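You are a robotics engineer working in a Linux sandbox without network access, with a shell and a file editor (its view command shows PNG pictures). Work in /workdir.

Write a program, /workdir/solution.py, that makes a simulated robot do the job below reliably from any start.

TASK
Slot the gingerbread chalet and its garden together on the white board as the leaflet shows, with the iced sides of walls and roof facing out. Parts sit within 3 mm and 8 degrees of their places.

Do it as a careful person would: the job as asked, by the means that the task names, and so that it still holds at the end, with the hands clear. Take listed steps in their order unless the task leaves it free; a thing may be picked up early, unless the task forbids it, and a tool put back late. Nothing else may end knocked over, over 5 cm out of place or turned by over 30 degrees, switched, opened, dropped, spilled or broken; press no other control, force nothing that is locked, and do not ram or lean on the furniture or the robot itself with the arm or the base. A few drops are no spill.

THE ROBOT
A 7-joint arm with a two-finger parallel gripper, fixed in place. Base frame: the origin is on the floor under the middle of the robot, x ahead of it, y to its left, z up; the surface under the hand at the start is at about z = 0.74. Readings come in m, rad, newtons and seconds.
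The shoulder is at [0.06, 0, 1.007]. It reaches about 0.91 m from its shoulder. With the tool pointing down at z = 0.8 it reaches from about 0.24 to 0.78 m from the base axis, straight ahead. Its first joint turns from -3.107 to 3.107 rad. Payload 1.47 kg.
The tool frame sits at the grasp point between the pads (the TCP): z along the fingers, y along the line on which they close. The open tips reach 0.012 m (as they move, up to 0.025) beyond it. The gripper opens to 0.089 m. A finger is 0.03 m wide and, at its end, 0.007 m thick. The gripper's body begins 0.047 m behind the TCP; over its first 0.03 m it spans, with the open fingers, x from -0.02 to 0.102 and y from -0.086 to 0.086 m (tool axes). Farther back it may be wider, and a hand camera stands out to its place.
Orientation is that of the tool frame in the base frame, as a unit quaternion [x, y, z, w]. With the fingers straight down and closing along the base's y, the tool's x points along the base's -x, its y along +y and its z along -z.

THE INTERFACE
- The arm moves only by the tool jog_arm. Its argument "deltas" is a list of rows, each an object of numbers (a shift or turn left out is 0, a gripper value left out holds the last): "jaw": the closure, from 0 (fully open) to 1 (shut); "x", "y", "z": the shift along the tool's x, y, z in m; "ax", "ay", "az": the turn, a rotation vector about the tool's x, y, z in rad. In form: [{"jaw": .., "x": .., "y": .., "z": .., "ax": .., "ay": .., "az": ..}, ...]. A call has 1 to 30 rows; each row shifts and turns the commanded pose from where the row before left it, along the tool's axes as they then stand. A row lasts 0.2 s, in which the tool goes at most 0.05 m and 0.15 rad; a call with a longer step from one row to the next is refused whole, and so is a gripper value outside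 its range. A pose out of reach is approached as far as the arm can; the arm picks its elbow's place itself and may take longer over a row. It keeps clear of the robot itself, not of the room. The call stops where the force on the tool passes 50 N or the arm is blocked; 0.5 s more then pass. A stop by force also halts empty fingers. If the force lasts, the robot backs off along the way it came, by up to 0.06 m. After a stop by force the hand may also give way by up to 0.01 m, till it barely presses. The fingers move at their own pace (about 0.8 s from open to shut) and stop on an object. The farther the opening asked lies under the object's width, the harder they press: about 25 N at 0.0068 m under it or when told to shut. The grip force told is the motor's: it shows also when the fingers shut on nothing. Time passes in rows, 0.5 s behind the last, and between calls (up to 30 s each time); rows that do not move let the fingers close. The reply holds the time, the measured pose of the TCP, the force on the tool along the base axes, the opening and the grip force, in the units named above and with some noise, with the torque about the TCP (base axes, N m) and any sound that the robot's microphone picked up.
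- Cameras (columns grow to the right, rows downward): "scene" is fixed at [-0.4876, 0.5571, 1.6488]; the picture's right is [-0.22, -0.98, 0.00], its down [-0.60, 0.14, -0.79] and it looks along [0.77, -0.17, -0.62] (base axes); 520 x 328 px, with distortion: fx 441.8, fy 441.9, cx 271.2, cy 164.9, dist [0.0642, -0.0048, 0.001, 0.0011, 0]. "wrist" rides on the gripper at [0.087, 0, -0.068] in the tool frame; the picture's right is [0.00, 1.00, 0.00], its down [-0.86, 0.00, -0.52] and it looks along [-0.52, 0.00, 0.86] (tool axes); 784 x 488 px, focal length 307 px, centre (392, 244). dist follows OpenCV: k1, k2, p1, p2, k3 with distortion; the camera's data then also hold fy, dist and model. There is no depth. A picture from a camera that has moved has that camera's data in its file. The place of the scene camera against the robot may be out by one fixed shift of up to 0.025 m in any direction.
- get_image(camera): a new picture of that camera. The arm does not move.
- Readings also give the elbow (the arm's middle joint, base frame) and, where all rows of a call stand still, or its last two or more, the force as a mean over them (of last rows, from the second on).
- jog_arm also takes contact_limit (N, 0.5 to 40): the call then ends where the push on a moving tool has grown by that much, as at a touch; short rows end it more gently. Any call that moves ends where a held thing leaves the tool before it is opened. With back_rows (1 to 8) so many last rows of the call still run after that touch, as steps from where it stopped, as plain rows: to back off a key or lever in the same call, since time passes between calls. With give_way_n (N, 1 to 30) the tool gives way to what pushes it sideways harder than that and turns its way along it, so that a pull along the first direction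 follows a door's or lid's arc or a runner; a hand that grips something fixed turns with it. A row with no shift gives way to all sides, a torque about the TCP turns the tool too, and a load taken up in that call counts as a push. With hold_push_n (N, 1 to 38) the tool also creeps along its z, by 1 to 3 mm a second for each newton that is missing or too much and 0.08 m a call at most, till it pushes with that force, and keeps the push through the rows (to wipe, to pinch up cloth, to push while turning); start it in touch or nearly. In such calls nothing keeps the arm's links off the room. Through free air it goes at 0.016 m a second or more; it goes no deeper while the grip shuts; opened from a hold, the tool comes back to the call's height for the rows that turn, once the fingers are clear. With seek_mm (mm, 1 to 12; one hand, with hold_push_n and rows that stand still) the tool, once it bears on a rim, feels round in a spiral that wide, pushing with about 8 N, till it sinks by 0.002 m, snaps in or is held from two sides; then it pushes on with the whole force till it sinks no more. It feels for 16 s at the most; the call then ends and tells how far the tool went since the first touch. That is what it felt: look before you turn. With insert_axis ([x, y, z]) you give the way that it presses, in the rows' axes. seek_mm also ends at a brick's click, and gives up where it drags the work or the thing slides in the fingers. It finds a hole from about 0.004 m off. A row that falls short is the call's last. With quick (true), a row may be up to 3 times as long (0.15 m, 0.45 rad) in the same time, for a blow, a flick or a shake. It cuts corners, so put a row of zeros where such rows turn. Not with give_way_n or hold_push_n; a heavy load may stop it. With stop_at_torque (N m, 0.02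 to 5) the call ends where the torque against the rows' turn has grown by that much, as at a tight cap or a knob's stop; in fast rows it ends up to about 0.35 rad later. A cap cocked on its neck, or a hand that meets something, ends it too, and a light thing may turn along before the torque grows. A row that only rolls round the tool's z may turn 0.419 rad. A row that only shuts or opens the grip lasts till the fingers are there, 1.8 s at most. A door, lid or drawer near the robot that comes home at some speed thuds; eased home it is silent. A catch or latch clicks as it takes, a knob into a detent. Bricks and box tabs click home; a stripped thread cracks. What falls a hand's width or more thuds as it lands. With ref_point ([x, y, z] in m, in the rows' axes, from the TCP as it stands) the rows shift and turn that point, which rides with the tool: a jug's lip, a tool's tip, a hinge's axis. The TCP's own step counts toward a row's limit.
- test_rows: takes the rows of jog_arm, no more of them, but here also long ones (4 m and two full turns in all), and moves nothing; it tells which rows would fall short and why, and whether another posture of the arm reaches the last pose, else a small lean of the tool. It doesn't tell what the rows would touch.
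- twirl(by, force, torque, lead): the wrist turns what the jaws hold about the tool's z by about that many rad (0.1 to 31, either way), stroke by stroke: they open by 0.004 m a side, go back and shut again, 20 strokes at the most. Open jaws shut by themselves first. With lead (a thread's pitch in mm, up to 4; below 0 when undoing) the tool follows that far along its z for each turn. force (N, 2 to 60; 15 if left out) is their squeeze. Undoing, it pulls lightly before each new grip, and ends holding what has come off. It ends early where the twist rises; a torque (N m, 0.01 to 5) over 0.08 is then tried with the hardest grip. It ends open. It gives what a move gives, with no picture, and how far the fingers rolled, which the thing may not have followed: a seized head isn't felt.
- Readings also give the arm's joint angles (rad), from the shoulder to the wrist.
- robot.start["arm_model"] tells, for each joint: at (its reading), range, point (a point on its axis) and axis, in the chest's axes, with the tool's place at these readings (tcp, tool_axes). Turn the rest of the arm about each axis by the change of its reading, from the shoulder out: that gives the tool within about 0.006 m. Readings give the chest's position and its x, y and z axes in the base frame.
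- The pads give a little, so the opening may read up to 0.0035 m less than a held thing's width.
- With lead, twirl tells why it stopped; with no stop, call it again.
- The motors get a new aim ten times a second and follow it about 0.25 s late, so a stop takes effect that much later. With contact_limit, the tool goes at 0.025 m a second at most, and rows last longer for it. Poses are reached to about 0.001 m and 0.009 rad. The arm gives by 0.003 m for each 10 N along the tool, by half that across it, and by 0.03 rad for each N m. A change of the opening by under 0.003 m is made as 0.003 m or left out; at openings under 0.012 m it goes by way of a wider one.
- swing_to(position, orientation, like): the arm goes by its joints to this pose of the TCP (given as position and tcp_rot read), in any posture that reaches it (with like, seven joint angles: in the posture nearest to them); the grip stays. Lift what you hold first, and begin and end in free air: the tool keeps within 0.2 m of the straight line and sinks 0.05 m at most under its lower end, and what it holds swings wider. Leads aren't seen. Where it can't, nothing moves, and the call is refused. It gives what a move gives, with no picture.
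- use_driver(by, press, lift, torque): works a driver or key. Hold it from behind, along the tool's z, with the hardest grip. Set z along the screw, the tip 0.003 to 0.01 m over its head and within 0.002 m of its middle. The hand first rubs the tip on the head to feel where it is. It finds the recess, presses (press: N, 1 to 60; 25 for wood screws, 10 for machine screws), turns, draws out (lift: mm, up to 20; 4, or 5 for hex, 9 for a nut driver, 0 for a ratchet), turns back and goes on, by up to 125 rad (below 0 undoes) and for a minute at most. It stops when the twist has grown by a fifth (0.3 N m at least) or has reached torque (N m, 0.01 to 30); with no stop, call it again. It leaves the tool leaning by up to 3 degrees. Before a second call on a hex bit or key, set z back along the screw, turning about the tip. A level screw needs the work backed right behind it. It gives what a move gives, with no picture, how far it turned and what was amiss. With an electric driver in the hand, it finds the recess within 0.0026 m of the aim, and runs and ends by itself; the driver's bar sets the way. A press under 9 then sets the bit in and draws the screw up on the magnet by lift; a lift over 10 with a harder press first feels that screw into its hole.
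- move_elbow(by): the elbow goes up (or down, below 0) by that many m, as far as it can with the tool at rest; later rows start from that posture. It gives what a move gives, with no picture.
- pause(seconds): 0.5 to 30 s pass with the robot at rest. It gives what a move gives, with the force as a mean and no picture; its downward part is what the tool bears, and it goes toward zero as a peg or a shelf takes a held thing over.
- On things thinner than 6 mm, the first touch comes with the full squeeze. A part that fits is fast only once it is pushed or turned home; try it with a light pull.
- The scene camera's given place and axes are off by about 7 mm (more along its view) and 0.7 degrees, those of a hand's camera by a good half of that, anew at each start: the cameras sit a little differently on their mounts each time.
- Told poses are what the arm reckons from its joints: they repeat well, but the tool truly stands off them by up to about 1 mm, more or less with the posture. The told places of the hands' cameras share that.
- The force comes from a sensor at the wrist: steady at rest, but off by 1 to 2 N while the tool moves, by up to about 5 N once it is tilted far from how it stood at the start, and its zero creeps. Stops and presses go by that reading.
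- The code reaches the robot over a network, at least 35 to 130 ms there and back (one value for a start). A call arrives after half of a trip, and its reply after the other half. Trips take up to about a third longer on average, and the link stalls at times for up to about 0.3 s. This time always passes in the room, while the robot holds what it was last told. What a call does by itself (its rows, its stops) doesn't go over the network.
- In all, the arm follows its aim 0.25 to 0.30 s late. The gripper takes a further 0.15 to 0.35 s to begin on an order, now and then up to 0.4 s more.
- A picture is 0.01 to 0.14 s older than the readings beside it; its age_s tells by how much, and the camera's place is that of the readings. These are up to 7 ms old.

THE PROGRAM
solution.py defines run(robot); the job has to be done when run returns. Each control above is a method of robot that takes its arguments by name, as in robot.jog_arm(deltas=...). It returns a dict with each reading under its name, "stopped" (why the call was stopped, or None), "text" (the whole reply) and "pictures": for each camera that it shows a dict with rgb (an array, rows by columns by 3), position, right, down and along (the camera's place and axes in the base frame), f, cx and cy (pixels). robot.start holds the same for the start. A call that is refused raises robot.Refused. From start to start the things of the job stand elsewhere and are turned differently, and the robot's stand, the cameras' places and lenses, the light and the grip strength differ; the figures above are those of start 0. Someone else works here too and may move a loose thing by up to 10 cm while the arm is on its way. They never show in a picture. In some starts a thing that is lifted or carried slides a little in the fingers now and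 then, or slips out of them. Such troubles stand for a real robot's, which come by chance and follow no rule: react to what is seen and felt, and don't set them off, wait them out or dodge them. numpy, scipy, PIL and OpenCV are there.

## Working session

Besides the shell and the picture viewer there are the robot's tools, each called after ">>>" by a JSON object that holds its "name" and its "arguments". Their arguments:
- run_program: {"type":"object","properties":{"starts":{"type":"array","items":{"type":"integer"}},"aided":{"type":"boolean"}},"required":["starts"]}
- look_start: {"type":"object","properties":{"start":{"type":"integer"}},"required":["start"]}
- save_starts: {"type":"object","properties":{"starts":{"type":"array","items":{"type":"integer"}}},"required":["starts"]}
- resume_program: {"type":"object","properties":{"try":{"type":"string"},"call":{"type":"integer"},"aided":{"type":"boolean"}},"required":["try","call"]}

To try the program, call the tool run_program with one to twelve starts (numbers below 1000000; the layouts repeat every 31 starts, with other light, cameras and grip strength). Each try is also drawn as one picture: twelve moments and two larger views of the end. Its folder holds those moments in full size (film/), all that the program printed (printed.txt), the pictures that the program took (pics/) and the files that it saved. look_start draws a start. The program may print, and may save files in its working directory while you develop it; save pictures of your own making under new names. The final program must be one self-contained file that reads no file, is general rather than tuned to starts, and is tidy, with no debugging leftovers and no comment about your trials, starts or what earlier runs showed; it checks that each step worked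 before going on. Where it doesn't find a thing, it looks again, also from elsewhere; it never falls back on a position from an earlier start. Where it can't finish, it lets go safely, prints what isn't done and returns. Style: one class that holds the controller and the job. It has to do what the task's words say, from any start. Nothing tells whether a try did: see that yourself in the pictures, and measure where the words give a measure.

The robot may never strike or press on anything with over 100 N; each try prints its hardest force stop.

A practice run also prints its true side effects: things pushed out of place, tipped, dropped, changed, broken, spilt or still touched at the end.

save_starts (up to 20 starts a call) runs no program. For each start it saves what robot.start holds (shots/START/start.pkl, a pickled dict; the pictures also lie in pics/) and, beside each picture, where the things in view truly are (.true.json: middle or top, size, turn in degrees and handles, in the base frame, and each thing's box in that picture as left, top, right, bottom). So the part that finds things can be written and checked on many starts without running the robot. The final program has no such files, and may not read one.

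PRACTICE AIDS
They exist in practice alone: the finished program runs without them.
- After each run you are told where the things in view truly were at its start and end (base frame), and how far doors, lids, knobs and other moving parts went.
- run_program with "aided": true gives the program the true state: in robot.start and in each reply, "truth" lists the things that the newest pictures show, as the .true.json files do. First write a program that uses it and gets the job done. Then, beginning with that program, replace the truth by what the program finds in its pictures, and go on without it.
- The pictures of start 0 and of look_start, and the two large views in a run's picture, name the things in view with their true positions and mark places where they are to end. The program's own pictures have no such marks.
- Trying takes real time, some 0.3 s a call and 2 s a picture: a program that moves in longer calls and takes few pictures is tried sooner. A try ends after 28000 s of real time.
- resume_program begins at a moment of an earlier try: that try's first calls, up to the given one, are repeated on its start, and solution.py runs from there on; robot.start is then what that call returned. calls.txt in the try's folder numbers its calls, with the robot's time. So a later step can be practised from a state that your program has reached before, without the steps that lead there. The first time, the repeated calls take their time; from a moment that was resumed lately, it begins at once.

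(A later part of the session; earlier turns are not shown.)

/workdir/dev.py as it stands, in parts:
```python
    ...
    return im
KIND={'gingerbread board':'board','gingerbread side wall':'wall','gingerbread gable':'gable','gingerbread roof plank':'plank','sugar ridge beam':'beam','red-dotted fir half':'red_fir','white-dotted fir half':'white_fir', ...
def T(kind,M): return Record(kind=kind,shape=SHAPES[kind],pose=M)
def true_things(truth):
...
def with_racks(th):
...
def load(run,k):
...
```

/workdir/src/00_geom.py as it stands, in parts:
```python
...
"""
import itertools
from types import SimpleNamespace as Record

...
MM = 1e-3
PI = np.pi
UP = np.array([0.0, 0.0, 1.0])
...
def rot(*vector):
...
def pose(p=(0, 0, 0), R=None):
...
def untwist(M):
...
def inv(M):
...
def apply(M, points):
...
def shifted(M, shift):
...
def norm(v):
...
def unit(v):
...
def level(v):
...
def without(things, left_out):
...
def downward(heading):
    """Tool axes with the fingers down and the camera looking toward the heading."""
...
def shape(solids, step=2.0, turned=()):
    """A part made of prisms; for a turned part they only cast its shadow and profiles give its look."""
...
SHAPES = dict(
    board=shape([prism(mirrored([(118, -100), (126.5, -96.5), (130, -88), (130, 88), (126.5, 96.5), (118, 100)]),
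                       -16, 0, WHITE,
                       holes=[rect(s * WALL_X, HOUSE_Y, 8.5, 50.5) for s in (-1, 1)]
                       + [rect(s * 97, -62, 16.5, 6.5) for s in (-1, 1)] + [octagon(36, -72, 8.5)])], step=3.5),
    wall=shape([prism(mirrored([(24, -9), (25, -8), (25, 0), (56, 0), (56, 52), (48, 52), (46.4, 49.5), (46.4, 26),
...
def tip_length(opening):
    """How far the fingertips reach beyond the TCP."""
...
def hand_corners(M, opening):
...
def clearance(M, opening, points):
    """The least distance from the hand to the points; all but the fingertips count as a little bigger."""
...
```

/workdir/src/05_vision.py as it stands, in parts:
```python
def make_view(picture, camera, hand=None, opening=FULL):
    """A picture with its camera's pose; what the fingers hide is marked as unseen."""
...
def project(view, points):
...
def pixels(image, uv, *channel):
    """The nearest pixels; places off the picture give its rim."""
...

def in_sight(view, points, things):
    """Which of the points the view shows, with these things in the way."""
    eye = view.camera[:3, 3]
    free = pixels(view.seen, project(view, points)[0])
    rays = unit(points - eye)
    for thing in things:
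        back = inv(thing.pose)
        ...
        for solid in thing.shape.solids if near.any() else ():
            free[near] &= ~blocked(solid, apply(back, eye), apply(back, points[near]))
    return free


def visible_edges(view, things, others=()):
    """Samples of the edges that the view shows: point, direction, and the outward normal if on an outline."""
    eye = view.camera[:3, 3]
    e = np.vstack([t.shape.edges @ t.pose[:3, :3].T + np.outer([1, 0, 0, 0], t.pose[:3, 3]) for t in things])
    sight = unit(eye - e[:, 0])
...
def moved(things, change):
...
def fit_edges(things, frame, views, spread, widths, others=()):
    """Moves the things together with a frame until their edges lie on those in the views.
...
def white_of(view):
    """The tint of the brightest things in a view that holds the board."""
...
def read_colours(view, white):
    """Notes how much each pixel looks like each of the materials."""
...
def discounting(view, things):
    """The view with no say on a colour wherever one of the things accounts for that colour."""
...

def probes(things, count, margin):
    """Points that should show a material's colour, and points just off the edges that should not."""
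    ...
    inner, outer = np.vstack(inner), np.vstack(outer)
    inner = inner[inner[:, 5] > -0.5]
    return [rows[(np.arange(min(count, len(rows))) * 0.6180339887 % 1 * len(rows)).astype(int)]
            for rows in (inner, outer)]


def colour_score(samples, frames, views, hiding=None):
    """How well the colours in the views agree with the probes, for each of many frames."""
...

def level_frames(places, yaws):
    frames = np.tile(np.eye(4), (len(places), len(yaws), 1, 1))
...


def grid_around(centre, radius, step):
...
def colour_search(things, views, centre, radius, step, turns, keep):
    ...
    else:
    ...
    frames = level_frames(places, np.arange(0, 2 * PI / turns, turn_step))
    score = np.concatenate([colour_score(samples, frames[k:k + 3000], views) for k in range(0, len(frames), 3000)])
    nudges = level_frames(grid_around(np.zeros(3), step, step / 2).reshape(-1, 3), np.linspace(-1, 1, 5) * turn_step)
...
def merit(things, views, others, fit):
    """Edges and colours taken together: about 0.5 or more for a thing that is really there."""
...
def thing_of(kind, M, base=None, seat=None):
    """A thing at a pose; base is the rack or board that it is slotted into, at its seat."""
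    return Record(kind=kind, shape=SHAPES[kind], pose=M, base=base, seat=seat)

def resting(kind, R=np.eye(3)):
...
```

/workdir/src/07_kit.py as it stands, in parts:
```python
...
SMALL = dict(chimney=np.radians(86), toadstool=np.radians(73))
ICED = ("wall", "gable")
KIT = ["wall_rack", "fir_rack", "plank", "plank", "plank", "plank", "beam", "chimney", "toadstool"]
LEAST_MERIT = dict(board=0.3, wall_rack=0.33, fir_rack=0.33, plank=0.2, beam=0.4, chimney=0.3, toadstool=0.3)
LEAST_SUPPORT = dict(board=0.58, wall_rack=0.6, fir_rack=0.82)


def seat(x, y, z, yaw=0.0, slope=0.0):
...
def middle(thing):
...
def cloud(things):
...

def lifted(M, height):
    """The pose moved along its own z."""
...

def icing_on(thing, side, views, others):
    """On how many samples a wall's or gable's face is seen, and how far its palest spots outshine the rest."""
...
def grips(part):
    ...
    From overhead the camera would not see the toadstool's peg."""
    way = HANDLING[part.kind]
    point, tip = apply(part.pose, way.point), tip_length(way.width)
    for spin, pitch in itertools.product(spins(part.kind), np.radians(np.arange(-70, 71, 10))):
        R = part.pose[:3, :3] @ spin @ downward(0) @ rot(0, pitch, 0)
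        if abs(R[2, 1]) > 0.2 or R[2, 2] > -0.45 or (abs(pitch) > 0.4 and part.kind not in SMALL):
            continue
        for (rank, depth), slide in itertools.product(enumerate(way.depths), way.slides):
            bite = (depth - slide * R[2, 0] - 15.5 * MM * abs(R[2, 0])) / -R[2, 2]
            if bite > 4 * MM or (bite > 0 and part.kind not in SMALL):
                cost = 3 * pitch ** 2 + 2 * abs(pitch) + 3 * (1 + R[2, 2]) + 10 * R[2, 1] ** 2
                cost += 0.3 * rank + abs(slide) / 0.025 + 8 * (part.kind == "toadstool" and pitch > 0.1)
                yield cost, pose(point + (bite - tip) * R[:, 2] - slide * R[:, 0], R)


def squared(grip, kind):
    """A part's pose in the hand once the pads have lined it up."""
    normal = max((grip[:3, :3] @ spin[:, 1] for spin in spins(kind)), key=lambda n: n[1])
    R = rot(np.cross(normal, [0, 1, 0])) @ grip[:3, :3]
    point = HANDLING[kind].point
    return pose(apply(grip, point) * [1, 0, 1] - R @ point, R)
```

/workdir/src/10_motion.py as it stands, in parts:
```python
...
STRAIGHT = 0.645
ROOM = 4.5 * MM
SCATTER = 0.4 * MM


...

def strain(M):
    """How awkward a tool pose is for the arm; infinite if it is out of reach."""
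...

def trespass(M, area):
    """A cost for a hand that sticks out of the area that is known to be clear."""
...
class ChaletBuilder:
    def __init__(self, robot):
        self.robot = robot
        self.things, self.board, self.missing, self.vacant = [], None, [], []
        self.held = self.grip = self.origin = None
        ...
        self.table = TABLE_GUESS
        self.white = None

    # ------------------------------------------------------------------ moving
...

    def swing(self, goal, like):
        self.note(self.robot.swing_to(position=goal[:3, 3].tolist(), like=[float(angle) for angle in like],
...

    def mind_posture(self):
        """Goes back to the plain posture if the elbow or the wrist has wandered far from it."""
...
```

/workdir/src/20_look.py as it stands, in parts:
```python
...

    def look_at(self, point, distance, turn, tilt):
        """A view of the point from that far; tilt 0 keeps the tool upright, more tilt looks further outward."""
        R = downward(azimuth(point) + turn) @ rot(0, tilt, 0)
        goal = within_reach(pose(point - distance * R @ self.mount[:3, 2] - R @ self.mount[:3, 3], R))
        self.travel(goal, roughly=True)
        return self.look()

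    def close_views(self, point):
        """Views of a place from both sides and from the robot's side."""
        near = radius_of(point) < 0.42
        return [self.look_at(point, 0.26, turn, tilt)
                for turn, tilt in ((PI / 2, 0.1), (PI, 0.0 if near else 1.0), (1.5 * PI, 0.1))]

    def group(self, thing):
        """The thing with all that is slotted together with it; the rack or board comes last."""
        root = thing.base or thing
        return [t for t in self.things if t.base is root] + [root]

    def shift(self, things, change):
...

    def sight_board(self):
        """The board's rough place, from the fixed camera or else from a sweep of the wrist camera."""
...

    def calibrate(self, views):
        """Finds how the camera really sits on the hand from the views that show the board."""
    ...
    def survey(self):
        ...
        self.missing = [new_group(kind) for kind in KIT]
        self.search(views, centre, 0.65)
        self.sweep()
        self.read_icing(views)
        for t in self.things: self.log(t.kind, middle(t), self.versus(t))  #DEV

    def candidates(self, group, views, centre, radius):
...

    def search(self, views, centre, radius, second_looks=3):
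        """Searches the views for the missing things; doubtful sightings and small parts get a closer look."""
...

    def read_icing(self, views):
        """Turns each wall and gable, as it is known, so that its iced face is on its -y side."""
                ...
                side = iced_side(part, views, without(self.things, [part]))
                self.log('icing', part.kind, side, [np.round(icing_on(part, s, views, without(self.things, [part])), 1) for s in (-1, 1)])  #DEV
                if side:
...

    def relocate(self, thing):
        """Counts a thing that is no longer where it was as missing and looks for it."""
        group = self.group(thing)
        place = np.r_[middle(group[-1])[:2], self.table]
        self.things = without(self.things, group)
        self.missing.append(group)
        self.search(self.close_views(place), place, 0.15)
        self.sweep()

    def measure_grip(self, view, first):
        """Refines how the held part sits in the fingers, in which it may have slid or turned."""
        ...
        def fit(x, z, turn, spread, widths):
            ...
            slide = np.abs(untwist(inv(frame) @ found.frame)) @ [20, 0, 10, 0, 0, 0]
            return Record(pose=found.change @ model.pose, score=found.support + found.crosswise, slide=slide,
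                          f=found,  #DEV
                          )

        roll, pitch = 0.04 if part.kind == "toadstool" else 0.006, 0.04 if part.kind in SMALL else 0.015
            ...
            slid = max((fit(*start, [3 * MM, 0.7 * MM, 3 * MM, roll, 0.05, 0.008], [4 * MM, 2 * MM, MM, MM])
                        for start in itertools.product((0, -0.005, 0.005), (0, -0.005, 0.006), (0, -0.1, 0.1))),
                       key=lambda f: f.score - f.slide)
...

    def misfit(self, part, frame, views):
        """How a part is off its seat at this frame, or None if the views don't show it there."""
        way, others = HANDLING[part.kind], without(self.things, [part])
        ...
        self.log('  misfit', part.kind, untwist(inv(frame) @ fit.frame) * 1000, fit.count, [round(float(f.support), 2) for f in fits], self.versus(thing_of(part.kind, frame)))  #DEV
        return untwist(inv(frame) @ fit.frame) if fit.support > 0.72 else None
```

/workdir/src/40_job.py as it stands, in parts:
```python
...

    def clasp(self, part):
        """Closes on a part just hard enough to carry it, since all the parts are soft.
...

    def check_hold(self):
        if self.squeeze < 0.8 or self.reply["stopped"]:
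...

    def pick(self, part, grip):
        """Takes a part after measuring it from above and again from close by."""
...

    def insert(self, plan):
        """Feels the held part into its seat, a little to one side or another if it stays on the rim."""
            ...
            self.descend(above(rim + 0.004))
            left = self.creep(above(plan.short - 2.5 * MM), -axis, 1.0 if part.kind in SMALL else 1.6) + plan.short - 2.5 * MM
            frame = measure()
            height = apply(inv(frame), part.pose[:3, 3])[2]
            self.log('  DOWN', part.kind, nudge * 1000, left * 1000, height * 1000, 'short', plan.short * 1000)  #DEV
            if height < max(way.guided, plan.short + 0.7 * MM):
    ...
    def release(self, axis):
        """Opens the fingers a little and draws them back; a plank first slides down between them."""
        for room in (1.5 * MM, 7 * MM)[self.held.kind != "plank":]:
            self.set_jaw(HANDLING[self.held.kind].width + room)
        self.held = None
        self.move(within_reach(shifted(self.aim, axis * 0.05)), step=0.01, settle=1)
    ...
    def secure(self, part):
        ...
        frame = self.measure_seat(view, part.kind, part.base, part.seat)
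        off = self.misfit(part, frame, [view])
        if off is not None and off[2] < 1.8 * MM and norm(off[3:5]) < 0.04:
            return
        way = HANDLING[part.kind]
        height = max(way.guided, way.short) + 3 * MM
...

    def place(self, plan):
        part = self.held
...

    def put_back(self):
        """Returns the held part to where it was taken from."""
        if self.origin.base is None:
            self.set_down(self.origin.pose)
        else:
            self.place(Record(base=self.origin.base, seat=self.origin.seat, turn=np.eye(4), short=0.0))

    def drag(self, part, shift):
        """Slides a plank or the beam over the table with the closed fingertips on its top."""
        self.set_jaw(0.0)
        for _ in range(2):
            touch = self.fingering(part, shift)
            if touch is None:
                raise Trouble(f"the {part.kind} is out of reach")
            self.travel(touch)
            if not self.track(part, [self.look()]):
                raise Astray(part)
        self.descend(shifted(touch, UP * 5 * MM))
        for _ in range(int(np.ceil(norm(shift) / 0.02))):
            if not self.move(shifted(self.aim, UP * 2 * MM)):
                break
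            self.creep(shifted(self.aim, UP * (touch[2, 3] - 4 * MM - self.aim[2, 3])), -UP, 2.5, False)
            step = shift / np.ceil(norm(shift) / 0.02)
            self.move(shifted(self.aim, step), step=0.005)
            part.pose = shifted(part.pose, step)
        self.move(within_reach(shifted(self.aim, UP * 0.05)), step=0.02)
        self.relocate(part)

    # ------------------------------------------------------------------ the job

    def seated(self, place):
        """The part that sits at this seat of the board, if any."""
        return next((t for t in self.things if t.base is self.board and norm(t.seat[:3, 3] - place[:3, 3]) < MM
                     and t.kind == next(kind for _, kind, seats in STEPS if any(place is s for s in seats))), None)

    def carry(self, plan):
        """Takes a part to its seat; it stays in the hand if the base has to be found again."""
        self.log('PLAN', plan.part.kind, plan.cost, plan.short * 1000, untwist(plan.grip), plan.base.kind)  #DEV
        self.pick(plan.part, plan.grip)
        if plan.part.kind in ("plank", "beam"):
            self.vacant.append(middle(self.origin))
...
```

View /workdir/v/a.png

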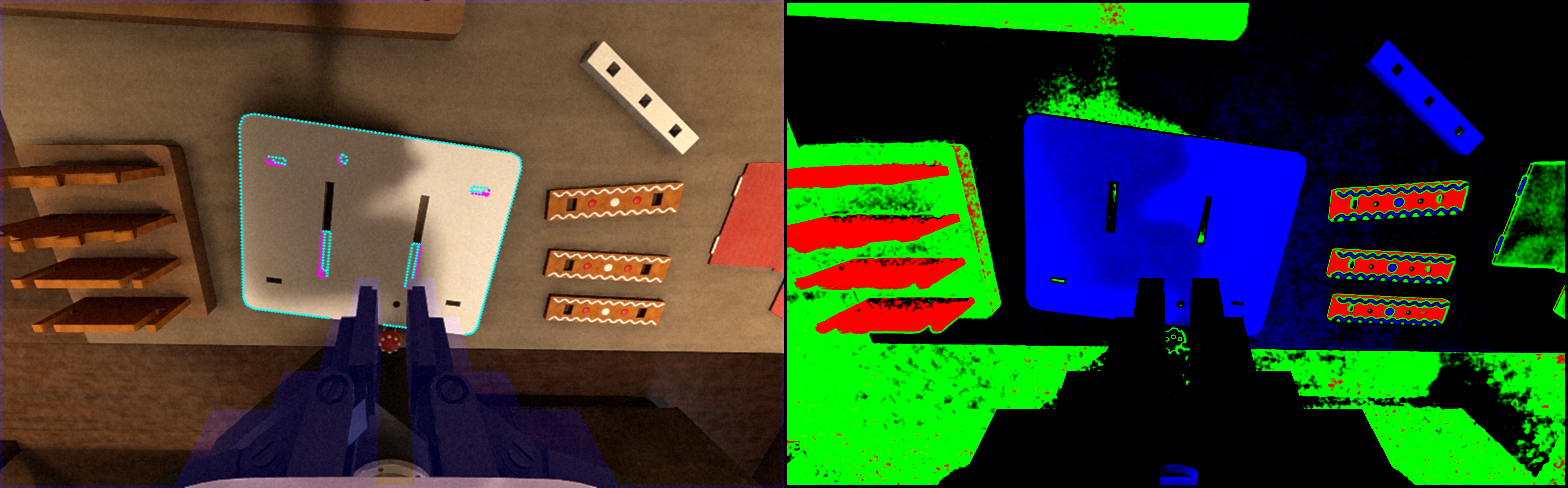

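```bash
cd /workdir && cat > src/08_fallen.py <<'E'


CELL = 2 * MM
FALLEN = dict(plank=[(0, 0, 0)], beam=[(0, 0, 0), (PI / 2, 0, 0)],
              chimney=[(0, SMALL["chimney"], 0), (0, 0, 0), (PI, 0, 0)],
              toadstool=[(0, SMALL["toadstool"], 0), (0, 0, 0), (PI, 0, 0)])


def relief(things, centre, cells):
    """The heights of the things' tops on a square grid about a point of the table."""
    points = cloud(things)
    index = np.round((points[:, :2] - centre[:2]) / CELL).astype(int) + cells
    near = ((index >= 0) & (index <= 2 * cells)).all(1)
    heights = np.full((2 * cells + 1, 2 * cells + 1), centre[2], np.float32)
    np.maximum.at(heights, tuple(index[near].T), points[near, 2])
    return cv2.morphologyEx(heights, cv2.MORPH_CLOSE, np.ones((5, 5), np.uint8))


def settled(part, ground, centre, radius, yaws):
    """Frames in which a part that is given about its middle comes to rest on the things of the ground."""
    places = grid_around(centre, round(radius / 2 / CELL) * 2 * CELL, 2 * CELL).swapaxes(0, 1)
    span, border = 2 * len(places) - 1, int(part.shape.radius / CELL) + 2
    windows = np.lib.stride_tricks.sliding_window_view(relief(ground, centre, span // 2 + border), (span, span))
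    points = cloud([part])
    points = spread_out(points[points[:, 2] < -1.5 * MM], 90)
    leans = [np.eye(3)] if part.kind in SMALL else [
        rot(0, pitch, 0) @ rot(roll, 0, 0) for pitch, roll in sorted(
            itertools.product(np.radians([0, 4, -4, 8, -8, 14, -14, 21, -21, 29, -29, 38, -38]),
                              np.radians([0, 15, -15, 29, -29, 48, -48])), key=norm)]
    frames = np.tile(np.eye(4), (len(yaws), *places.shape[:2], 1, 1))
    frames[..., :3, 3] = places + UP
    for frame, yaw in zip(frames, yaws):
        for lean in leans:
            R = rot(0, 0, yaw) @ lean
            turned = (points @ R.T).astype(np.float32)
            i, j = np.round(turned[:, :2] / CELL).astype(int).T + border
            height = (windows[i, j, ::2, ::2] - turned[:, 2, None, None]).max(0)
            lower = height < frame[..., 2, 3] - 0.3 * MM
            frame[lower, :3, :3], frame[lower, 2, 3] = R, height[lower]
    return frames[:, norm(places - centre) < radius].reshape(-1, 4, 4)


def outline_contrast(part, frames, views):
    """How sharply the colour changes across the two long edges of a part's top, for each of many frames."""
    low, high = cloud([part]).min(0), cloud([part]).max(0)
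    points = np.array([(x, side * (high[1] + off), high[2]) for side in (-1, 1) for off in (-2 * MM, 2.5 * MM)
                       for x in np.linspace(low[0], high[0], 22)[1:-1]], np.float32)
    total, count = 0.0, 1.0
    for view in views:
        relative = (inv(view.camera) @ frames).astype(np.float32)
        q = relative[:, :3, :3] @ points.T + relative[:, :3, 3:]
        uv = (np.moveaxis(view.f * q[:, :2] / np.maximum(q[:, 2:], 1e-3), 1, 2) + view.centre).reshape(-1, 2, 2, 4, 5, 2)
        tone, seen = pixels(np.log(view.smooth + 20), uv), pixels(view.seen, uv).all((2, 4))
        step = norm((tone[:, :, 0] - tone[:, :, 1]).mean(3))
        total, count = total + (np.minimum(step, 0.5) * 2 * seen).sum((1, 2)), count + seen.sum((1, 2))
    return total / (count + 3)


def detect_fallen(kind, views, centre, radius, others):
    """Where a part may have come to rest, on or under the other things: (merit, thing), the best first."""
    shown, found = [discounting(view, others) for view in views], []
    low = [t for t in others if cloud([t])[:, 2].max() < centre[2] + 0.035]
    for turn, ground in itertools.product(FALLEN[kind], (others, low)):
        R = rot(turn)
        part = thing_of(kind, pose(-R @ SHAPES[kind].middle, R))
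        if kind not in SMALL:
            yaws = np.arange(0, PI, PI / 48)
        else:
            yaws = np.arange(16) * PI / 8 if turn[1] else np.arange(4) * PI / 8
        frames, samples = settled(part, ground, centre, radius, yaws), probes([part], 70, 5 * MM)
        scores = [np.concatenate([judge(frames[k:k + 3000]) for k in range(0, len(frames), 3000)]) for judge in (
            [lambda F: colour_score(samples, F, shown)] + [lambda F: outline_contrast(part, F, views)] * (kind not in SMALL))]
        for which, score in enumerate(scores):
            for rank in range(8):
                frame = frames[score.argmax()]
                s0 = score.max()
                score[(norm(frames[:, :3, 3] - frame[:3, 3]) < 7 * MM) & (np.abs(frames[:, :3, 0] @ frame[:3, 0]) > 0.99)] = -1
                things = moved([part], frame)
                fit = fit_edges(things, frame, views, [3 * MM] * 3 + [0.15, 0.06, 0.06], [5 * MM, 3 * MM, 1.5 * MM], others)
                fit = fit_edges(moved([part], fit.frame), fit.frame, views, [3 * MM] * 3 + [0.15, 0.06, 0.06], [3 * MM, 1.5 * MM], others)
                things = moved([part], fit.frame)
                found.append((merit(things, shown, others, fit), things[0], fit, (turn, ground is low, which, rank, s0)))
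    return sorted(found, key=lambda entry: -entry[0])
E
python3 - <<'E'
import re
s=open('/workdir/src/05_vision.py').read()
s=s.replace('''    inner = inner[inner[:, 5] > -0.5]
    return [rows[(np.arange(min(count, len(rows))) * 0.6180339887 % 1 * len(rows)).astype(int)]
            for rows in (inner, outer)]
''','''    return spread_out(inner[inner[:, 5] > -0.5], count), spread_out(outer, count)
''').replace('''def probes(things''','''def spread_out(rows, count):
    """So many of the rows, taken evenly from all of them."""
    return rows[(np.arange(min(count, len(rows))) * 0.6180339887 % 1 * len(rows)).astype(int)]


def probes(things''')
open('/workdir/src/05_vision.py','w').write(s)
E
cat > t15.py <<'E'
exec(open('/workdir/dev.py').read())
C=[Record(**c) for c in pickle.load(open('cases.pkl','rb'))]
def setup(i):
    c=C[i];L=[load(c.run,k) for k in c.ks];return c,[l[1] for l in L],L[0][2]
if __name__=='__main__':
  for i in map(int,sys.argv[1:]):
    c,V,th=setup(i);t0=time.time()
    F=detect_fallen(c.kind,V,np.r_[c.tool[:2],th[0].pose[2,3]-.0165],.14,th)
    err=[norm(middle(f[1])-c.truth['centre'])*1000 for f in F]
    pickle.dump([(f[0],f[1].pose,f[2].support,f[2].count,f[3],e) for f,e in zip(F,err)],open(f'/tmp/F{i}.pkl','wb'))
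    good=[(f,e) for f,e in zip(F,err) if e<4];bad=[(f,e) for f,e in zip(F,err) if e>7]
    def s(f,e): return f'm{f[0]:.2f} s{f[2].support:.2f} n{f[2].count} e{e:.0f} w{f[3][2]}r{f[3][3]}'
    print(i,c.kind[:2],c.truth['tilt'],f'{time.time()-t0:.0f}s','| TRUE',len(good),s(*good[0]) if good else '-','| byM',s(*bad[0]),'| byS',s(*max(bad,key=lambda b:b[0][2].support)),flush=True)
E
(python3 t15.py 0 1 5 6 10 16 17 21 22 24 > /tmp/o1 2>&1 &  python3 t15.py 3 4 7 8 9 14 15 18 20 25 26 2 > /tmp/o2 2>&1; wait); cat /tmp/o1 /tmp/o2
```

```text
0 pl 29 34s | TRUE 7 m0.46 s0.86 n605 e1 w0r0 | byM m0.14 s0.56 n624 e9 w0r6 | byS m-0.04 s0.69 n110 e126 w1r0
1 pl 0 30s | TRUE 8 m0.41 s0.88 n563 e2 w0r7 | byM m0.42 s0.88 n527 e108 w1r2 | byS m0.42 s0.88 n527 e108 w1r2
5 pl 30 29s | TRUE 5 m0.38 s0.88 n613 e1 w0r0 | byM m0.16 s0.42 n623 e11 w0r4 | byS m0.15 s0.61 n588 e9 w1r6
6 pl 180 33s | TRUE 8 m0.73 s0.99 n455 e1 w0r0 | byM m0.42 s0.69 n467 e10 w0r2 | byS m0.42 s0.69 n467 e10 w0r2
10 pl 145 30s | TRUE 6 m0.72 s0.92 n673 e1 w1r1 | byM m0.41 s0.60 n681 e8 w0r5 | byS m-0.02 s0.70 n267 e120 w1r7
16 pl 29 29s | TRUE 6 m0.45 s0.87 n575 e1 w0r2 | byM m0.17 s0.50 n598 e7 w0r4 | byS m-0.03 s0.65 n144 e121 w1r5
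17 pl 30 31s | TRUE 4 m0.45 s0.88 n601 e1 w0r5 | byM m0.42 s0.86 n560 e82 w0r1 | byS m0.42 s0.86 n560 e82 w0r1
21 pl 180 31s | TRUE 8 m0.82 s0.99 n461 e1 w0r6 | byM m0.48 s0.72 n467 e9 w0r1 | byS m0.48 s0.72 n467 e9 w0r1
22 pl 180 29s | TRUE 10 m0.78 s0.99 n394 e1 w0r1 | byM m0.47 s0.71 n414 e9 w0r2 | byS m0.47 s0.71 n414 e9 w0r2
24 pl 52 21s | TRUE 0 - | byM m0.80 s0.99 n366 e139 w0r0 | byS m0.80 s0.99 n366 e139 w0r0
3 ch 87 14s | TRUE 0 - | byM m0.21 s0.41 n401 e17 w0r1 | byS m0.16 s0.58 n446 e124 w0r5
4 to 73 11s | TRUE 10 m0.18 s0.77 n235 e1 w0r5 | byM m0.12 s0.44 n232 e7 w0r7 | byS m0.01 s0.46 n218 e11 w0r6
7 be 21 60s | TRUE 3 m0.36 s0.91 n607 e1 w0r0 | byM m0.24 s0.67 n618 e9 w0r5 | byS m0.24 s0.67 n618 e9 w0r5
8 ch 86 10s | TRUE 1 m0.27 s0.60 n84 e3 w0r0 | byM m0.27 s0.53 n156 e89 w0r7 | byS m0.27 s0.53 n156 e89 w0r7
9 to 73 12s | TRUE 14 m0.53 s0.90 n209 e1 w0r2 | byM m0.09 s0.32 n224 e9 w0r6 | byS m0.03 s0.43 n145 e17 w0r5
14 ch 86 13s | TRUE 9 m0.35 s0.95 n407 e1 w0r5 | byM m0.29 s0.68 n349 e9 w0r0 | byS m0.29 s0.68 n349 e9 w0r0
15 to 0 10s | TRUE 10 m0.49 s0.93 n124 e2 w0r5 | byM m0.31 s0.52 n229 e8 w0r5 | byS m0.28 s0.66 n132 e9 w0r1
18 be 180 59s | TRUE 10 m0.46 s0.89 n520 e2 w0r0 | byM m0.27 s0.64 n561 e10 w0r4 | byS m0.27 s0.64 n561 e10 w0r4
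20 to 73 10s | TRUE 4 m0.36 s0.78 n228 e1 w0r1 | byM m0.14 s0.39 n207 e7 w0r3 | byS m0.05 s0.48 n215 e12 w0r4
25 ch 86 13s | TRUE 3 m0.16 s0.45 n292 e4 w0r0 | byM m0.22 s0.60 n243 e85 w0r3 | byS m0.22 s0.60 n243 e85 w0r3
26 to 0 12s | TRUE 12 m0.32 s0.77 n124 e2 w0r0 | byM m0.25 s0.53 n248 e9 w0r7 | byS m0.14 s0.68 n234 e15 w0r5
2 be 0 57s | TRUE 11 m0.41 s0.86 n711 e2 w0r2 | byM m0.22 s0.49 n498 e16 w0r4 | byS m-0.05 s0.58 n509 e101 w1r5
```

```bash
cd /workdir && cp -r src src_ctx5 && for s in 0 2 3 10; do awk '/misfit/{a[n++]=$0} END{for(i=n-15;i<n;i++)print a[i]}' runs/026_start$s/log.txt | python3 -c "
import sys,re,numpy as np
o=[]
for l in sys.stdin:
    w=l.split();b=re.findall(r'\[(.*?)\]',l);v=np.array(b[0].split(),float);n=re.search(r'\] (\d+) \[',l).group(1)
    o.append(f'{w[2][:2]} n{n} s{max(eval(b[1])):.2f} {np.linalg.norm(v[:2]):.1f}/{v[2]:.1f}/{np.linalg.norm(v[3:]):.0f}')
print(' | '.join(o))"; done
cat > src/08_fallen.py <<'E'


def relief(things, centre, cells):
    """The heights of the things' tops on a square grid about a point of the table."""
    points = cloud(things)
    index = np.round((points[:, :2] - centre[:2]) / CELL).astype(int) + cells
    near = ((index >= 0) & (index <= 2 * cells)).all(1)
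    heights = np.full((2 * cells + 1, 2 * cells + 1), centre[2], np.float32)
    np.maximum.at(heights, tuple(index[near].T), points[near, 2])
    return cv2.morphologyEx(heights, cv2.MORPH_CLOSE, np.ones((5, 5), np.uint8))


def settled(part, ground, centre, radius):
    """Frames in which a part that is given about its middle comes to rest on the things of the ground."""
    places = grid_around(centre, round(radius / 2 / CELL) * 2 * CELL, 2 * CELL).swapaxes(0, 1)
    span, border = 2 * len(places) - 1, int(part.shape.radius / CELL) + 2
    windows = np.lib.stride_tricks.sliding_window_view(relief(ground, centre, span // 2 + border), (span, span))
    points = cloud([part])
    points = spread_out(points[points[:, 2] < -1.5 * MM], 90)
    if part.kind in SMALL:
        yaws, leans = np.arange(4 if abs(part.pose[2, 2]) > 0.9 else 16) * PI / 8, [(0, 0)]
    else:
        yaws, leans = np.arange(48) * PI / 48, sorted(itertools.product(*LEANS), key=norm)
    frames = np.tile(np.eye(4), (len(yaws), *places.shape[:2], 1, 1))
    frames[..., :3, 3] = places + UP
    for frame, yaw in zip(frames, yaws):
        for pitch, roll in leans:
            R = rot(0, 0, yaw) @ rot(0, pitch, 0) @ rot(roll, 0, 0)
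            turned = (points @ R.T).astype(np.float32)
            i, j = np.round(turned[:, :2] / CELL).astype(int).T + border
            height = (windows[i, j, ::2, ::2] - turned[:, 2, None, None]).max(0)
            lower = height < frame[..., 2, 3] - 0.3 * MM
            frame[lower, :3, :3], frame[lower, 2, 3] = R, height[lower]
    return frames[:, norm(places - centre) < radius].reshape(-1, 4, 4)


def fit_loose(part, frame, views, others):
    """Fits a part from a frame near its own; it counts as level unless it fits clearly better askew."""
    def refine(start, tilt, widths):
        return fit_edges(moved([part], start), start, views, [3 * MM] * 3 + [tilt, tilt, 0.1], widths, others)

    askew = refine(refine(frame, 0.1, [5 * MM, 3 * MM, 1.5 * MM]).frame, 0.1, [3 * MM, 1.5 * MM])
    up = askew.frame[:3, 2]
    if up[2] < (0.9 if part.kind in SMALL else 0.999):
        return askew
    flat = refine(pose(askew.frame[:3, 3], rot(np.cross(up, UP)) @ askew.frame[:3, :3]), 0.004, [3 * MM, 1.5 * MM])
    return flat if flat.support > askew.support - 0.08 else askew


def detect_loose(kind, views, centre, radius, others):
    """The likeliest pose of a loose part that may rest on, against or under other things, and how sure it is."""
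    shown, best = [discounting(view, others) for view in views], (0.0, None)
    near = [t for t in others if norm(level(middle(t) - centre)) < radius + t.shape.radius + SHAPES[kind].radius]
    low = [t for t in near if cloud([t])[:, 2].max() < centre[2] + 0.035]
    for turn, ground in itertools.product(RESTS[kind], [near, low][len(low) == len(near):]):
        part = thing_of(kind, pose(-rot(turn) @ SHAPES[kind].middle, rot(turn)))
        frames = settled(part, ground, centre, radius)
        score = colour_scores(probes([part], 70, 5 * MM), frames, shown)
        for _ in range(12):
            frame = frames[score.argmax()]
            if score.max() < 0.05:
                break
            score[(norm(frames[:, :3, 3] - frame[:3, 3]) < 7 * MM) & (abs(frames[:, :3, 0] @ frame[:3, 0]) > 0.95)] = 0
            fit = fit_loose(part, frame, views, others)
            things = moved([part], fit.frame)
            enough = min(1.0, merit(things, shown, others, fit) / (0.5 * LEAST_MERIT[kind]))
            if enough * fit.support / 0.72 > best[0] and not any(same(things[0], t) for t in others):
                best = (enough * fit.support / 0.72, things)
    return best
E
python3 - <<'E'
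def sub(f,a,b,n=1):
    s=open('/workdir/src/'+f).read();assert s.count(a)>=1,(f,a);open('/workdir/src/'+f,'w').write(s.replace(a,b))
sub('05_vision.py','''def level_frames(''','''def colour_scores(samples, frames, views):
    return np.concatenate([colour_score(samples, frames[k:k + 3000], views) for k in range(0, len(frames), 3000)])


def level_frames(''')
sub('05_vision.py','score = np.concatenate([colour_score(samples, frames[k:k + 3000], views) for k in range(0, len(frames), 3000)])','score = colour_scores(samples, frames, views)')
sub('05_vision.py','''def in_sight(view, points, things):
    """Which of the points the view shows, with these things in the way."""
    eye = view.camera[:3, 3]
    free = pixels(view.seen, project(view, points)[0])
    rays = unit(points - eye)
''','''def unhidden(eye, points, things):
    """Which of the points have a free line to the eye."""
    free, rays = np.ones(len(points), bool), unit(points - eye)
''')
sub('05_vision.py','''apply(back, points[near]))
    return free
''','''apply(back, points[near]))
    return free


def in_sight(view, points, things):
    """Which of the points the view shows, with these things in the way."""
    return pixels(view.seen, project(view, points)[0]) & unhidden(view.camera[:3, 3], points, things)
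''')
sub('05_vision.py','pose=M, base=base, seat=seat)','pose=M, base=base, seat=seat, face_down=False)')
sub('07_kit.py','''ICED = ("wall", "gable")
''','''ICED = ("wall", "gable")
RESTS = dict(plank=[(0, 0, 0)], beam=[(0, 0, 0)],
             **{kind: [(0, 0, 0), (0, tilt, 0), (PI, 0, 0)] for kind, tilt in SMALL.items()})
LEANS = np.radians([0, 4, -4, 8, -8, 14, -14, 21, -21, 29, -29, 38, -38]), np.radians([0, 15, -15, 29, -29, 48, -48])
CELL = 2 * MM
''')
sub('07_kit.py','''def lifted(''','''def same(one, other):
    """Whether two sightings are of one thing."""
    return one.kind == other.kind and norm(middle(one) - middle(other)) < 7 * MM


def lifted(''')
E
cat > t15.py <<'E'
exec(open('/workdir/dev.py').read())
C=[Record(**c) for c in pickle.load(open('cases.pkl','rb'))]
def setup(i):
    c=C[i];L=[load(c.run,k) for k in c.ks];return c,[l[1] for l in L],L[0][2]
if __name__=='__main__':
 for run in sys.argv[1:]:
  known=[]
  for i in [i for i,c in enumerate(C) if c.run=='027_start'+run]:
    c,V,th=setup(i);t0=time.time();ce=np.r_[c.tool[:2],th[0].pose[2,3]-.0165]
    s,T_=detect_loose(c.kind,V,ce,.14,th+known);t1=time.time()
    e=norm(middle(T_[0])-c.truth['centre'])*1000 if T_ else -1
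    if s>1: known+=T_;pickle.dump((T_[0].kind,T_[0].pose),open(f'/tmp/P{i}.pkl','wb'))
    s2=detect_loose(c.kind,V,ce,.14,th+known)[0] if s>1 else 0
    print(i,c.kind[:2],c.truth['tilt'],f'{t1-t0:.0f}s s{s:.2f} e{e:.0f} tilt{np.degrees(np.arccos(min(1,T_[0].pose[2,2]))) if T_ else 0:.0f} next{s2:.2f}',end=' | ',flush=True)
E
(python3 t15.py 0 1 > /tmp/o1 2>&1 &  python3 t15.py 14 11 5 > /tmp/o2 2>&1; wait); cat /tmp/o1 /tmp/o2
```

```text
wa n0 s0.00 0.0/0.0/0 | wa n6 s0.67 0.6/3.0/18 | ga n251 s0.87 0.3/0.7/7 | ga n163 s0.74 0.3/0.5/14 | re n188 s0.85 0.2/-0.1/12 | wh n262 s0.91 0.2/0.7/9 | re n245 s0.83 0.5/0.3/9 | wh n199 s0.91 0.3/-0.2/14 | pl n445 s0.90 0.4/0.2/10 | pl n372 s0.89 0.9/-0.9/12 | pl n294 s0.93 1.2/-0.7/12 | pl n395 s0.87 0.6/0.9/16 | be n443 s0.95 0.2/0.2/15 | ch n220 s0.84 0.6/-1.2/25 | to n55 s0.83 0.3/0.7/12
wa n37 s0.93 0.7/2.7/15 | wa n26 s0.90 0.2/3.0/9 | ga n137 s0.80 0.8/-0.3/15 | ga n114 s0.80 1.2/-1.1/10 | re n233 s0.87 0.2/0.6/14 | wh n286 s0.83 0.6/0.3/14 | re n246 s0.86 0.3/-0.4/10 | wh n363 s0.85 0.6/0.1/13 | pl n308 s0.86 1.1/0.6/26 | pl n391 s0.77 0.5/0.5/9 | pl n424 s0.80 0.4/0.2/19 | pl n297 s0.79 1.3/-0.6/18 | ch n392 s0.82 0.2/0.7/14 | to n47 s0.88 0.6/0.1/14 | be n426 s0.95 0.7/-0.6/34
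wa n8 s0.73 0.3/6.0/4 | wa n0 s0.00 0.0/0.0/0 | ga n265 s0.75 0.5/2.2/5 | ga n180 s0.70 0.9/1.1/7 | re n270 s0.87 0.2/0.3/9 | wh n274 s0.82 0.2/0.4/11 | re n217 s0.83 0.8/0.0/12 | wh n205 s0.86 0.1/-0.4/12 | pl n436 s0.85 0.9/0.0/17 | pl n404 s0.89 1.3/1.2/15 | pl n352 s0.83 0.6/0.5/3 | be n451 s0.97 0.4/-0.1/7 | ch n296 s0.86 0.1/0.3/39 | to n82 s0.84 0.3/0.3/15 | pl n400 s0.87 1.0/-0.7/26
wa n28 s0.90 0.6/2.4/9 | wa n27 s0.90 0.1/2.9/5 | ga n182 s0.76 0.2/0.5/14 | ga n167 s0.60 1.1/-0.7/14 | re n340 s0.72 0.8/1.0/15 | wh n401 s0.76 1.1/2.5/5 | re n365 s0.65 1.0/2.3/20 | wh n275 s0.86 0.7/-0.3/23 | pl n366 s0.82 1.5/1.2/16 | pl n420 s0.80 0.3/-0.3/14 | pl n450 s0.79 0.9/0.8/42 | pl n318 s0.85 1.8/-1.5/62 | be n435 s0.89 0.8/0.2/9 | ch n306 s0.79 0.7/0.5/13 | to n69 s0.72 0.6/-0.6/20
0 pl 29 20s s1.20 e1 tilt31 next0.75 | 1 pl 0 24s s1.19 e2 tilt4 next0.55 | 2 be 0 22s s1.13 e1 tilt0 next0.01 | 3 ch 87 20s s0.89 e12 tilt99 next0.00 | 4 to 73 19s s1.15 e1 tilt73 next0.03 | 5 pl 30 23s s1.24 e1 tilt31 next0.17 | 6 pl 180 26s s1.37 e1 tilt0 next0.16 | 7 be 21 26s s1.27 e1 tilt20 next0.00 | 8 ch 86 19s s1.21 e16 tilt0 next1.12 | 9 to 73 16s s1.26 e1 tilt73 next0.09 | 21 pl 180 21s s1.38 e1 tilt0 next0.00 | 22 pl 180 25s s1.37 e1 tilt0 next0.72 | 23 pl 180 21s s1.33 e1 tilt0 next0.30 | 24 pl 52 22s s1.29 e1 tilt55 next0.03 | 25 ch 86 18s s1.29 e1 tilt86 next0.02 | 26 to 0 18s s1.31 e2 tilt0 next0.06 | 16 pl 29 25s s1.23 e1 tilt31 next0.30 | 17 pl 30 26s s1.22 e1 tilt33 next0.34 | 18 be 180 22s s1.24 e2 tilt0 next0.00 | 19 ch 61 18s s0.82 e5 tilt179 next0.00 | 20 to 73 10s s1.05 e1 tilt73 next0.10 | 10 pl 145 11s s1.28 e1 tilt35 next0.07 | 11 pl 146 11s s1.03 e89 tilt4 next0.24 | 12 pl 147 11s s1.31 e100 tilt11 next0.18 | 13 pl 168 12s s1.23 e112 tilt12 next0.33 | 14 ch 86 11s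 s1.32 e1 tilt86 next0.44 | 15 to 0 9s s1.26 e2 tilt0 next0.00 | 
```

```bash
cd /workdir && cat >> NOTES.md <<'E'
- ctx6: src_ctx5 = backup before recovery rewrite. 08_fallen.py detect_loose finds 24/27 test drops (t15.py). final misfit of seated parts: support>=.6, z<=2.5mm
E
cat > ed.py <<'E'
def sub(f,a,b):
    s=open('/workdir/src/'+f).read();assert s.count(a)==1,(f,a,s.count(a));open('/workdir/src/'+f,'w').write(s.replace(a,b))
def cut(f,a,b,new):
    s=open('/workdir/src/'+f).read();assert s.count(a)==1,(f,a,s.count(a));i=s.index(a);j=s.index(b,i) if b else len(s);open('/workdir/src/'+f,'w').write(s[:i]+new+s[j:])
E
python3 - <<'E'
exec(open('/workdir/ed.py').read())
# ---- kit
sub('07_kit.py','ICED = ("wall", "gable")\n','ICED, LONG = ("wall", "gable"), ("plank", "beam")\n')
sub('07_kit.py','CELL = 2 * MM\n','CELL = 2 * MM\nTURNING = np.radians(55)\nPAD_CORNER = np.array([-13, 0, 23.2]) * MM\n')
cut('07_kit.py','def icing_on(','def squared(','''def icing_on(part, side, views, others):
    """On how many samples a face of a wall, gable or plank is seen, and whether it is piped with icing."""
    u, v = (w.ravel() for w in np.meshgrid(np.arange(-30, 30.1, 1.5), np.arange(-13.5, 13.6, 1.3)))
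    if part.kind == "plank":
        points, normal = np.c_[u, v, np.full(u.size, 8.3)], UP
    else:
        points, normal = np.c_[u, np.full(u.size, side * 4.3), 30 + 1.15 * v], np.array([0, side, 0])
    points, best = apply(part.pose, points * MM), (0, False)
    for view in views:
        facing = unit(view.camera[:3, 3] - points) @ part.pose[:3, :3] @ normal > 0.25
        shown = facing & in_sight(view, points, [part] + others)
        if shown.sum() > best[0]:
            blue = pixels(view.smooth, project(view, points[shown])[0], 2) + 8
            best = (int(shown.sum()), np.percentile(blue, 93) / np.percentile(blue, 25) > 1.8)
            icing_on.last = np.percentile(blue, 93) / np.percentile(blue, 25)  #DEV
    return best


def iced_side(part, views, others):
    """The side of a wall's or gable's y on which its icing is, or 0 if the views don't tell."""
    (count, iced), side = max((icing_on(part, side, views, others), side) for side in (-1, 1))
    return 0 if count < 680 else side if iced else -side


def upward(part):
    """The way in which a part is lifted: square to the face of a plank or beam, else straight up."""
    return part.pose[:3, 2] if part.kind in LONG else UP


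def grips(part):
    """The ways to take a part so that it can be fitted, each as cost, tool pose and width.

    From overhead the camera would not see the toadstool's peg."""
    way = HANDLING[part.kind]
    point, tip = apply(part.pose, way.point), tip_length(way.width)
    for spin, pitch in itertools.product(spins(part.kind), np.radians(np.arange(-70, 71, 10))):
        R = part.pose[:3, :3] @ spin @ downward(0) @ rot(0, pitch, 0)
        x, y, z = upward(part) @ R
        if abs(y) > 0.2 or R[2, 2] > -0.45 or (abs(pitch) > 0.4 and part.kind not in SMALL):
            continue
        for (rank, depth), slide in itertools.product(enumerate(way.depths), way.slides):
            bite = (depth - slide * x - 15.5 * MM * abs(x)) / -z
            if bite > 4 * MM or (bite > 0 and part.kind not in SMALL):
                cost = 3 * pitch ** 2 + 2 * abs(pitch) + 3 * (1 + z) + 10 * y ** 2
                cost += 0.3 * rank + abs(slide) / 0.025 + 8 * (part.kind == "toadstool" and pitch > 0.1)
                yield cost, pose(point + (bite - tip) * R[:, 2] - slide * R[:, 0], R), way.width


def rough_grips(part):
    """The ways to lift a loose part at all, each as cost, tool pose and width."""
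    way, points = HANDLING[part.kind], cloud([part])
    if part.kind in LONG:
        for spin, slide in itertools.product(spins(part.kind), np.arange(-48, 49, 12) * MM):
            place = way.point + [slide, 0, tip_length(way.width) - way.depths[0]]
            yield (slide / 0.025) ** 2, part.pose @ pose(place, spin @ downward(0)), way.width
        return
    lying = abs(part.pose[2, 2]) < 0.7
    for heading, pitch, rise in itertools.product(np.arange(36) * PI / 18, np.radians([0, 20, -20, 40, 55]), (0, 4)):
        R = downward(heading) @ rot(0, pitch, 0)
        across = (points - middle(part)) @ R[:, 1]
        width = np.ptp(across)
        tips = middle(part) + (across.min() + width / 2) * R[:, 1] + 0.011 * R[:, 2]
        tips[2] = max(tips[2], points[:, 2].min() + (1.8 + 15.5 * abs(R[2, 0])) * MM) + rise * MM
        askew = (R[:, 1] @ part.pose[:3, 2 if lying else 0]) ** 2
        cost = 2 * pitch ** 2 + rise / 4 + 1.5 * askew * lying + 12 * askew * (1 - askew)
        yield cost, pose(tips - tip_length(width) * R[:, 2], R), width


def turning_grips(plank):
    """The ways to take a plank, leaning far over and with a corner of the pads, so that it can be turned over."""
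    for spin in spins("plank"):
        R = spin @ downward(PI) @ rot(0, TURNING, 0)
        yield 0.0, plank.pose @ pose(spin @ [-0.025, 0, 0.0046] - R @ PAD_CORNER, R), HANDLING["plank"].width


def turning_path(spot):
    """Tool poses that stand such a plank on its far end, past upright, and let it pivot in the pads until it lies."""
    slopes, pitches = np.linspace(PI - 2 * TURNING, 0.2, 6), np.linspace(-TURNING, -0.43, 6)
    return [spot @ pose(np.array([0.09 * np.cos(slope) - 0.065, 0, 0.09 * np.sin(slope) + 0.004]) - R @ PAD_CORNER, R)
            for slope, pitch in zip(slopes, pitches) for R in [downward(PI) @ rot(0, pitch, 0)]]


''')
sub('07_kit.py','''    R = rot(np.cross(normal, [0, 1, 0])) @ grip[:3, :3]
''','''    if normal[1] < 0.97:
        return grip
    R = rot(np.cross(normal, [0, 1, 0])) @ grip[:3, :3]
''')
# ---- motion
cut('10_motion.py','def strain(','def trespass(','''def cramp(M):
    """Above zero where the wrist comes too near the robot's body, or so near to straight that it may turn over."""
    flange = M[:3, 3] - 0.247 * M[:3, 2] - SHOULDER
    tilt = np.arctan2(M[:3, 2] @ unit(level(flange)), -M[2, 2])
    out, up = norm(level(flange)) - 0.076 * np.cos(tilt), flange[2] - 0.076 * np.sin(tilt)
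    span = np.hypot(out, up)
    bend = 1.35 + np.arctan2(up, out) - np.arccos(np.clip((span + 0.0347 / span) / 0.7024, -1, 1)) - tilt
    nearest = min(radius_of(p) for p in apply(M, [(0, 0, -0.25), (0.1, 0, -0.07)]))
    return max((0.22 - nearest) / 0.05, (0.3 - bend) / 0.15)


def strain(M):
    """How awkward a tool pose is for the arm; infinite if it is out of reach."""
    if stretch(M) > STRAIGHT:
        return np.inf
    return sum(max(0.0, x) ** 2 for x in ((stretch(M) - 0.61) / 0.025, (abs(winding(M) - PI) - 2.0) / 0.55, cramp(M)))


''')
sub('10_motion.py','''        self.robot = robot
''','''        self.robot, self.arm = robot, robot.start["arm_model"]
''')
cut('10_motion.py','    def swing(','    def mind_posture','''    def tool_at(self, joints):
        """The tool's pose at these joint angles."""
        M = pose(self.reply["chest position"])
        for point, axis, turn in zip(self.arm["point"], self.arm["axis"], joints - self.arm["at"]):
            M = M @ pose(point, rot(turn * np.array(axis))) @ pose(-np.array(point))
        return M @ pose(self.arm["tcp"], np.transpose(self.arm["tool_axes"]))

    def take_posture(self):
        """Swings the arm, a little at a time and with the hand kept high, to its plain posture with the elbow up."""
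        self.move(within_reach(shifted(self.aim, UP * max(0.0, self.table + 0.33 - self.aim[2, 3]))))
        plain = np.array([azimuth(self.tool[:3, 3]), -0.2, 0.0, 1.96, 0.0, 1.39, 0.0])
        shares = np.linspace(0, 1, int(np.abs(plain - self.joints).max() / 0.5) + 2)[1:, None]
        paths = [self.joints + shares * (plain - self.joints) - np.sin(PI * shares) * np.eye(7)[1] * back
                 for back in (0.0, 0.2, 0.4, 0.6)]
        for joints in max(paths, key=lambda path: min(self.table + 0.26, *(self.tool_at(q)[2, 3] for q in path))):
            goal = self.tool_at(joints)
            with contextlib.suppress(self.robot.Refused):
                self.note(self.robot.swing_to(position=goal[:3, 3].tolist(), like=joints.tolist(),
                                              orientation=Rotation.from_matrix(goal[:3, :3]).as_quat().tolist()))
            self.log('  swung', joints, self.joints, self.tool[:3, 3])  #DEV
        self.aim, self.doubt = self.tool.copy(), MM ** 2
        self.log('POSTURE', self.joints)  #DEV

''')
sub('00_geom.py','import itertools\n','import contextlib\nimport itertools\n')
# ---- look
cut('20_look.py','    def look_at(','    def group(','''    def look_at(self, point, distance, turn, tilt):
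        """A view of the point from that far; tilt 0 keeps the tool upright, more tilt looks further outward."""
        while True:
            R = downward(azimuth(point) + turn) @ rot(0, tilt, 0)
            goal = within_reach(pose(point - distance * R @ self.mount[:3, 2] - R @ self.mount[:3, 3], R))
            if tilt < 0.15 or cramp(goal) < 0.3:
                break
            tilt -= 0.1
        self.mind_posture()
        self.travel(goal, roughly=True)
        return self.look()

    def close_views(self, point):
        """Views of a place from all four sides, as far as the arm gets there."""
        return [self.look_at(point, 0.27, turn, tilt)
                for turn, tilt in ((PI / 2, 0.05), (PI, 0.0), (PI, 1.0), (1.5 * PI, 0.05))]

''')
cut('20_look.py','    def sight_board(','    def calibrate(','''    def board_sightings(self):
        """Rough places of the board, from the fixed camera and then from a sweep of the wrist camera."""
        for az in (None, -1.0, -0.3, 0.4, 1.1, 1.8):
            if az is None:
                picture = self.robot.get_image(camera="scene")["pictures"]["scene"]
                view = make_view(picture, self.told_camera(picture))
            else:
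                view = self.look_at(polar(az, 0.45, self.table), 0.45, PI, 0.45)
            for score, frame in detect([resting("board")], [read_colours(view, white_of(view))],
                                       polar(0, 0, self.table), 0.75, [], 4, 0.01)[:2]:
                if score > LEAST_MERIT["board"]:
                    yield np.r_[frame[:2, 3], self.table]

    def find_board(self):
        """Looks at the board from above and tells its front from its back by the slots."""
        layout = [resting("board")]
        for place in self.board_sightings():
            for distance, turn in ((0.30, PI), (0.36, PI / 2)):
                self.white = None
                view = self.look_at(place, distance, turn, 0.2)
                for score, frame in detect(layout, [view], place, 0.15, [], 3, 0.01)[:1]:
                    ways = [frame @ layout[0].pose @ pose(R=rot(0, 0, yaw)) for yaw in (0, PI)]
                    self.log('board', score, [round(slot_darkness(M, view), 2) for M in ways])  #DEV
                    if score > LEAST_MERIT["board"]:
                        self.board = thing_of("board", max(ways, key=lambda M: slot_darkness(M, view)))
                        self.things = [self.board]
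                        return view
        raise Trouble("the board is not in sight")

''')
sub('07_kit.py','LEAST_MERIT = dict(board=0.3,','LEAST_MERIT = dict(board=0.27,')
cut('20_look.py','    def search(','    def read_icing(','''    def adopt(self, group, things):
        """Counts a missing group as found where these things were seen."""
        self.shift(group, things[-1].pose @ inv(group[-1].pose))
        self.things += group
        self.missing = without(self.missing, [group])

    def confirm(self, group, place, radius):
        """Looks closely about a place, and again at what shows there off the middle; True if the group is found."""
        root = group[-1]
        for last in (False, True):
            place = np.r_[place[:2], self.table]
            views = self.close_views(place + UP * 0.02)
            if root.kind in RESTS:
                score, things = detect_loose(root.kind, views, place, radius, self.things)
            else:
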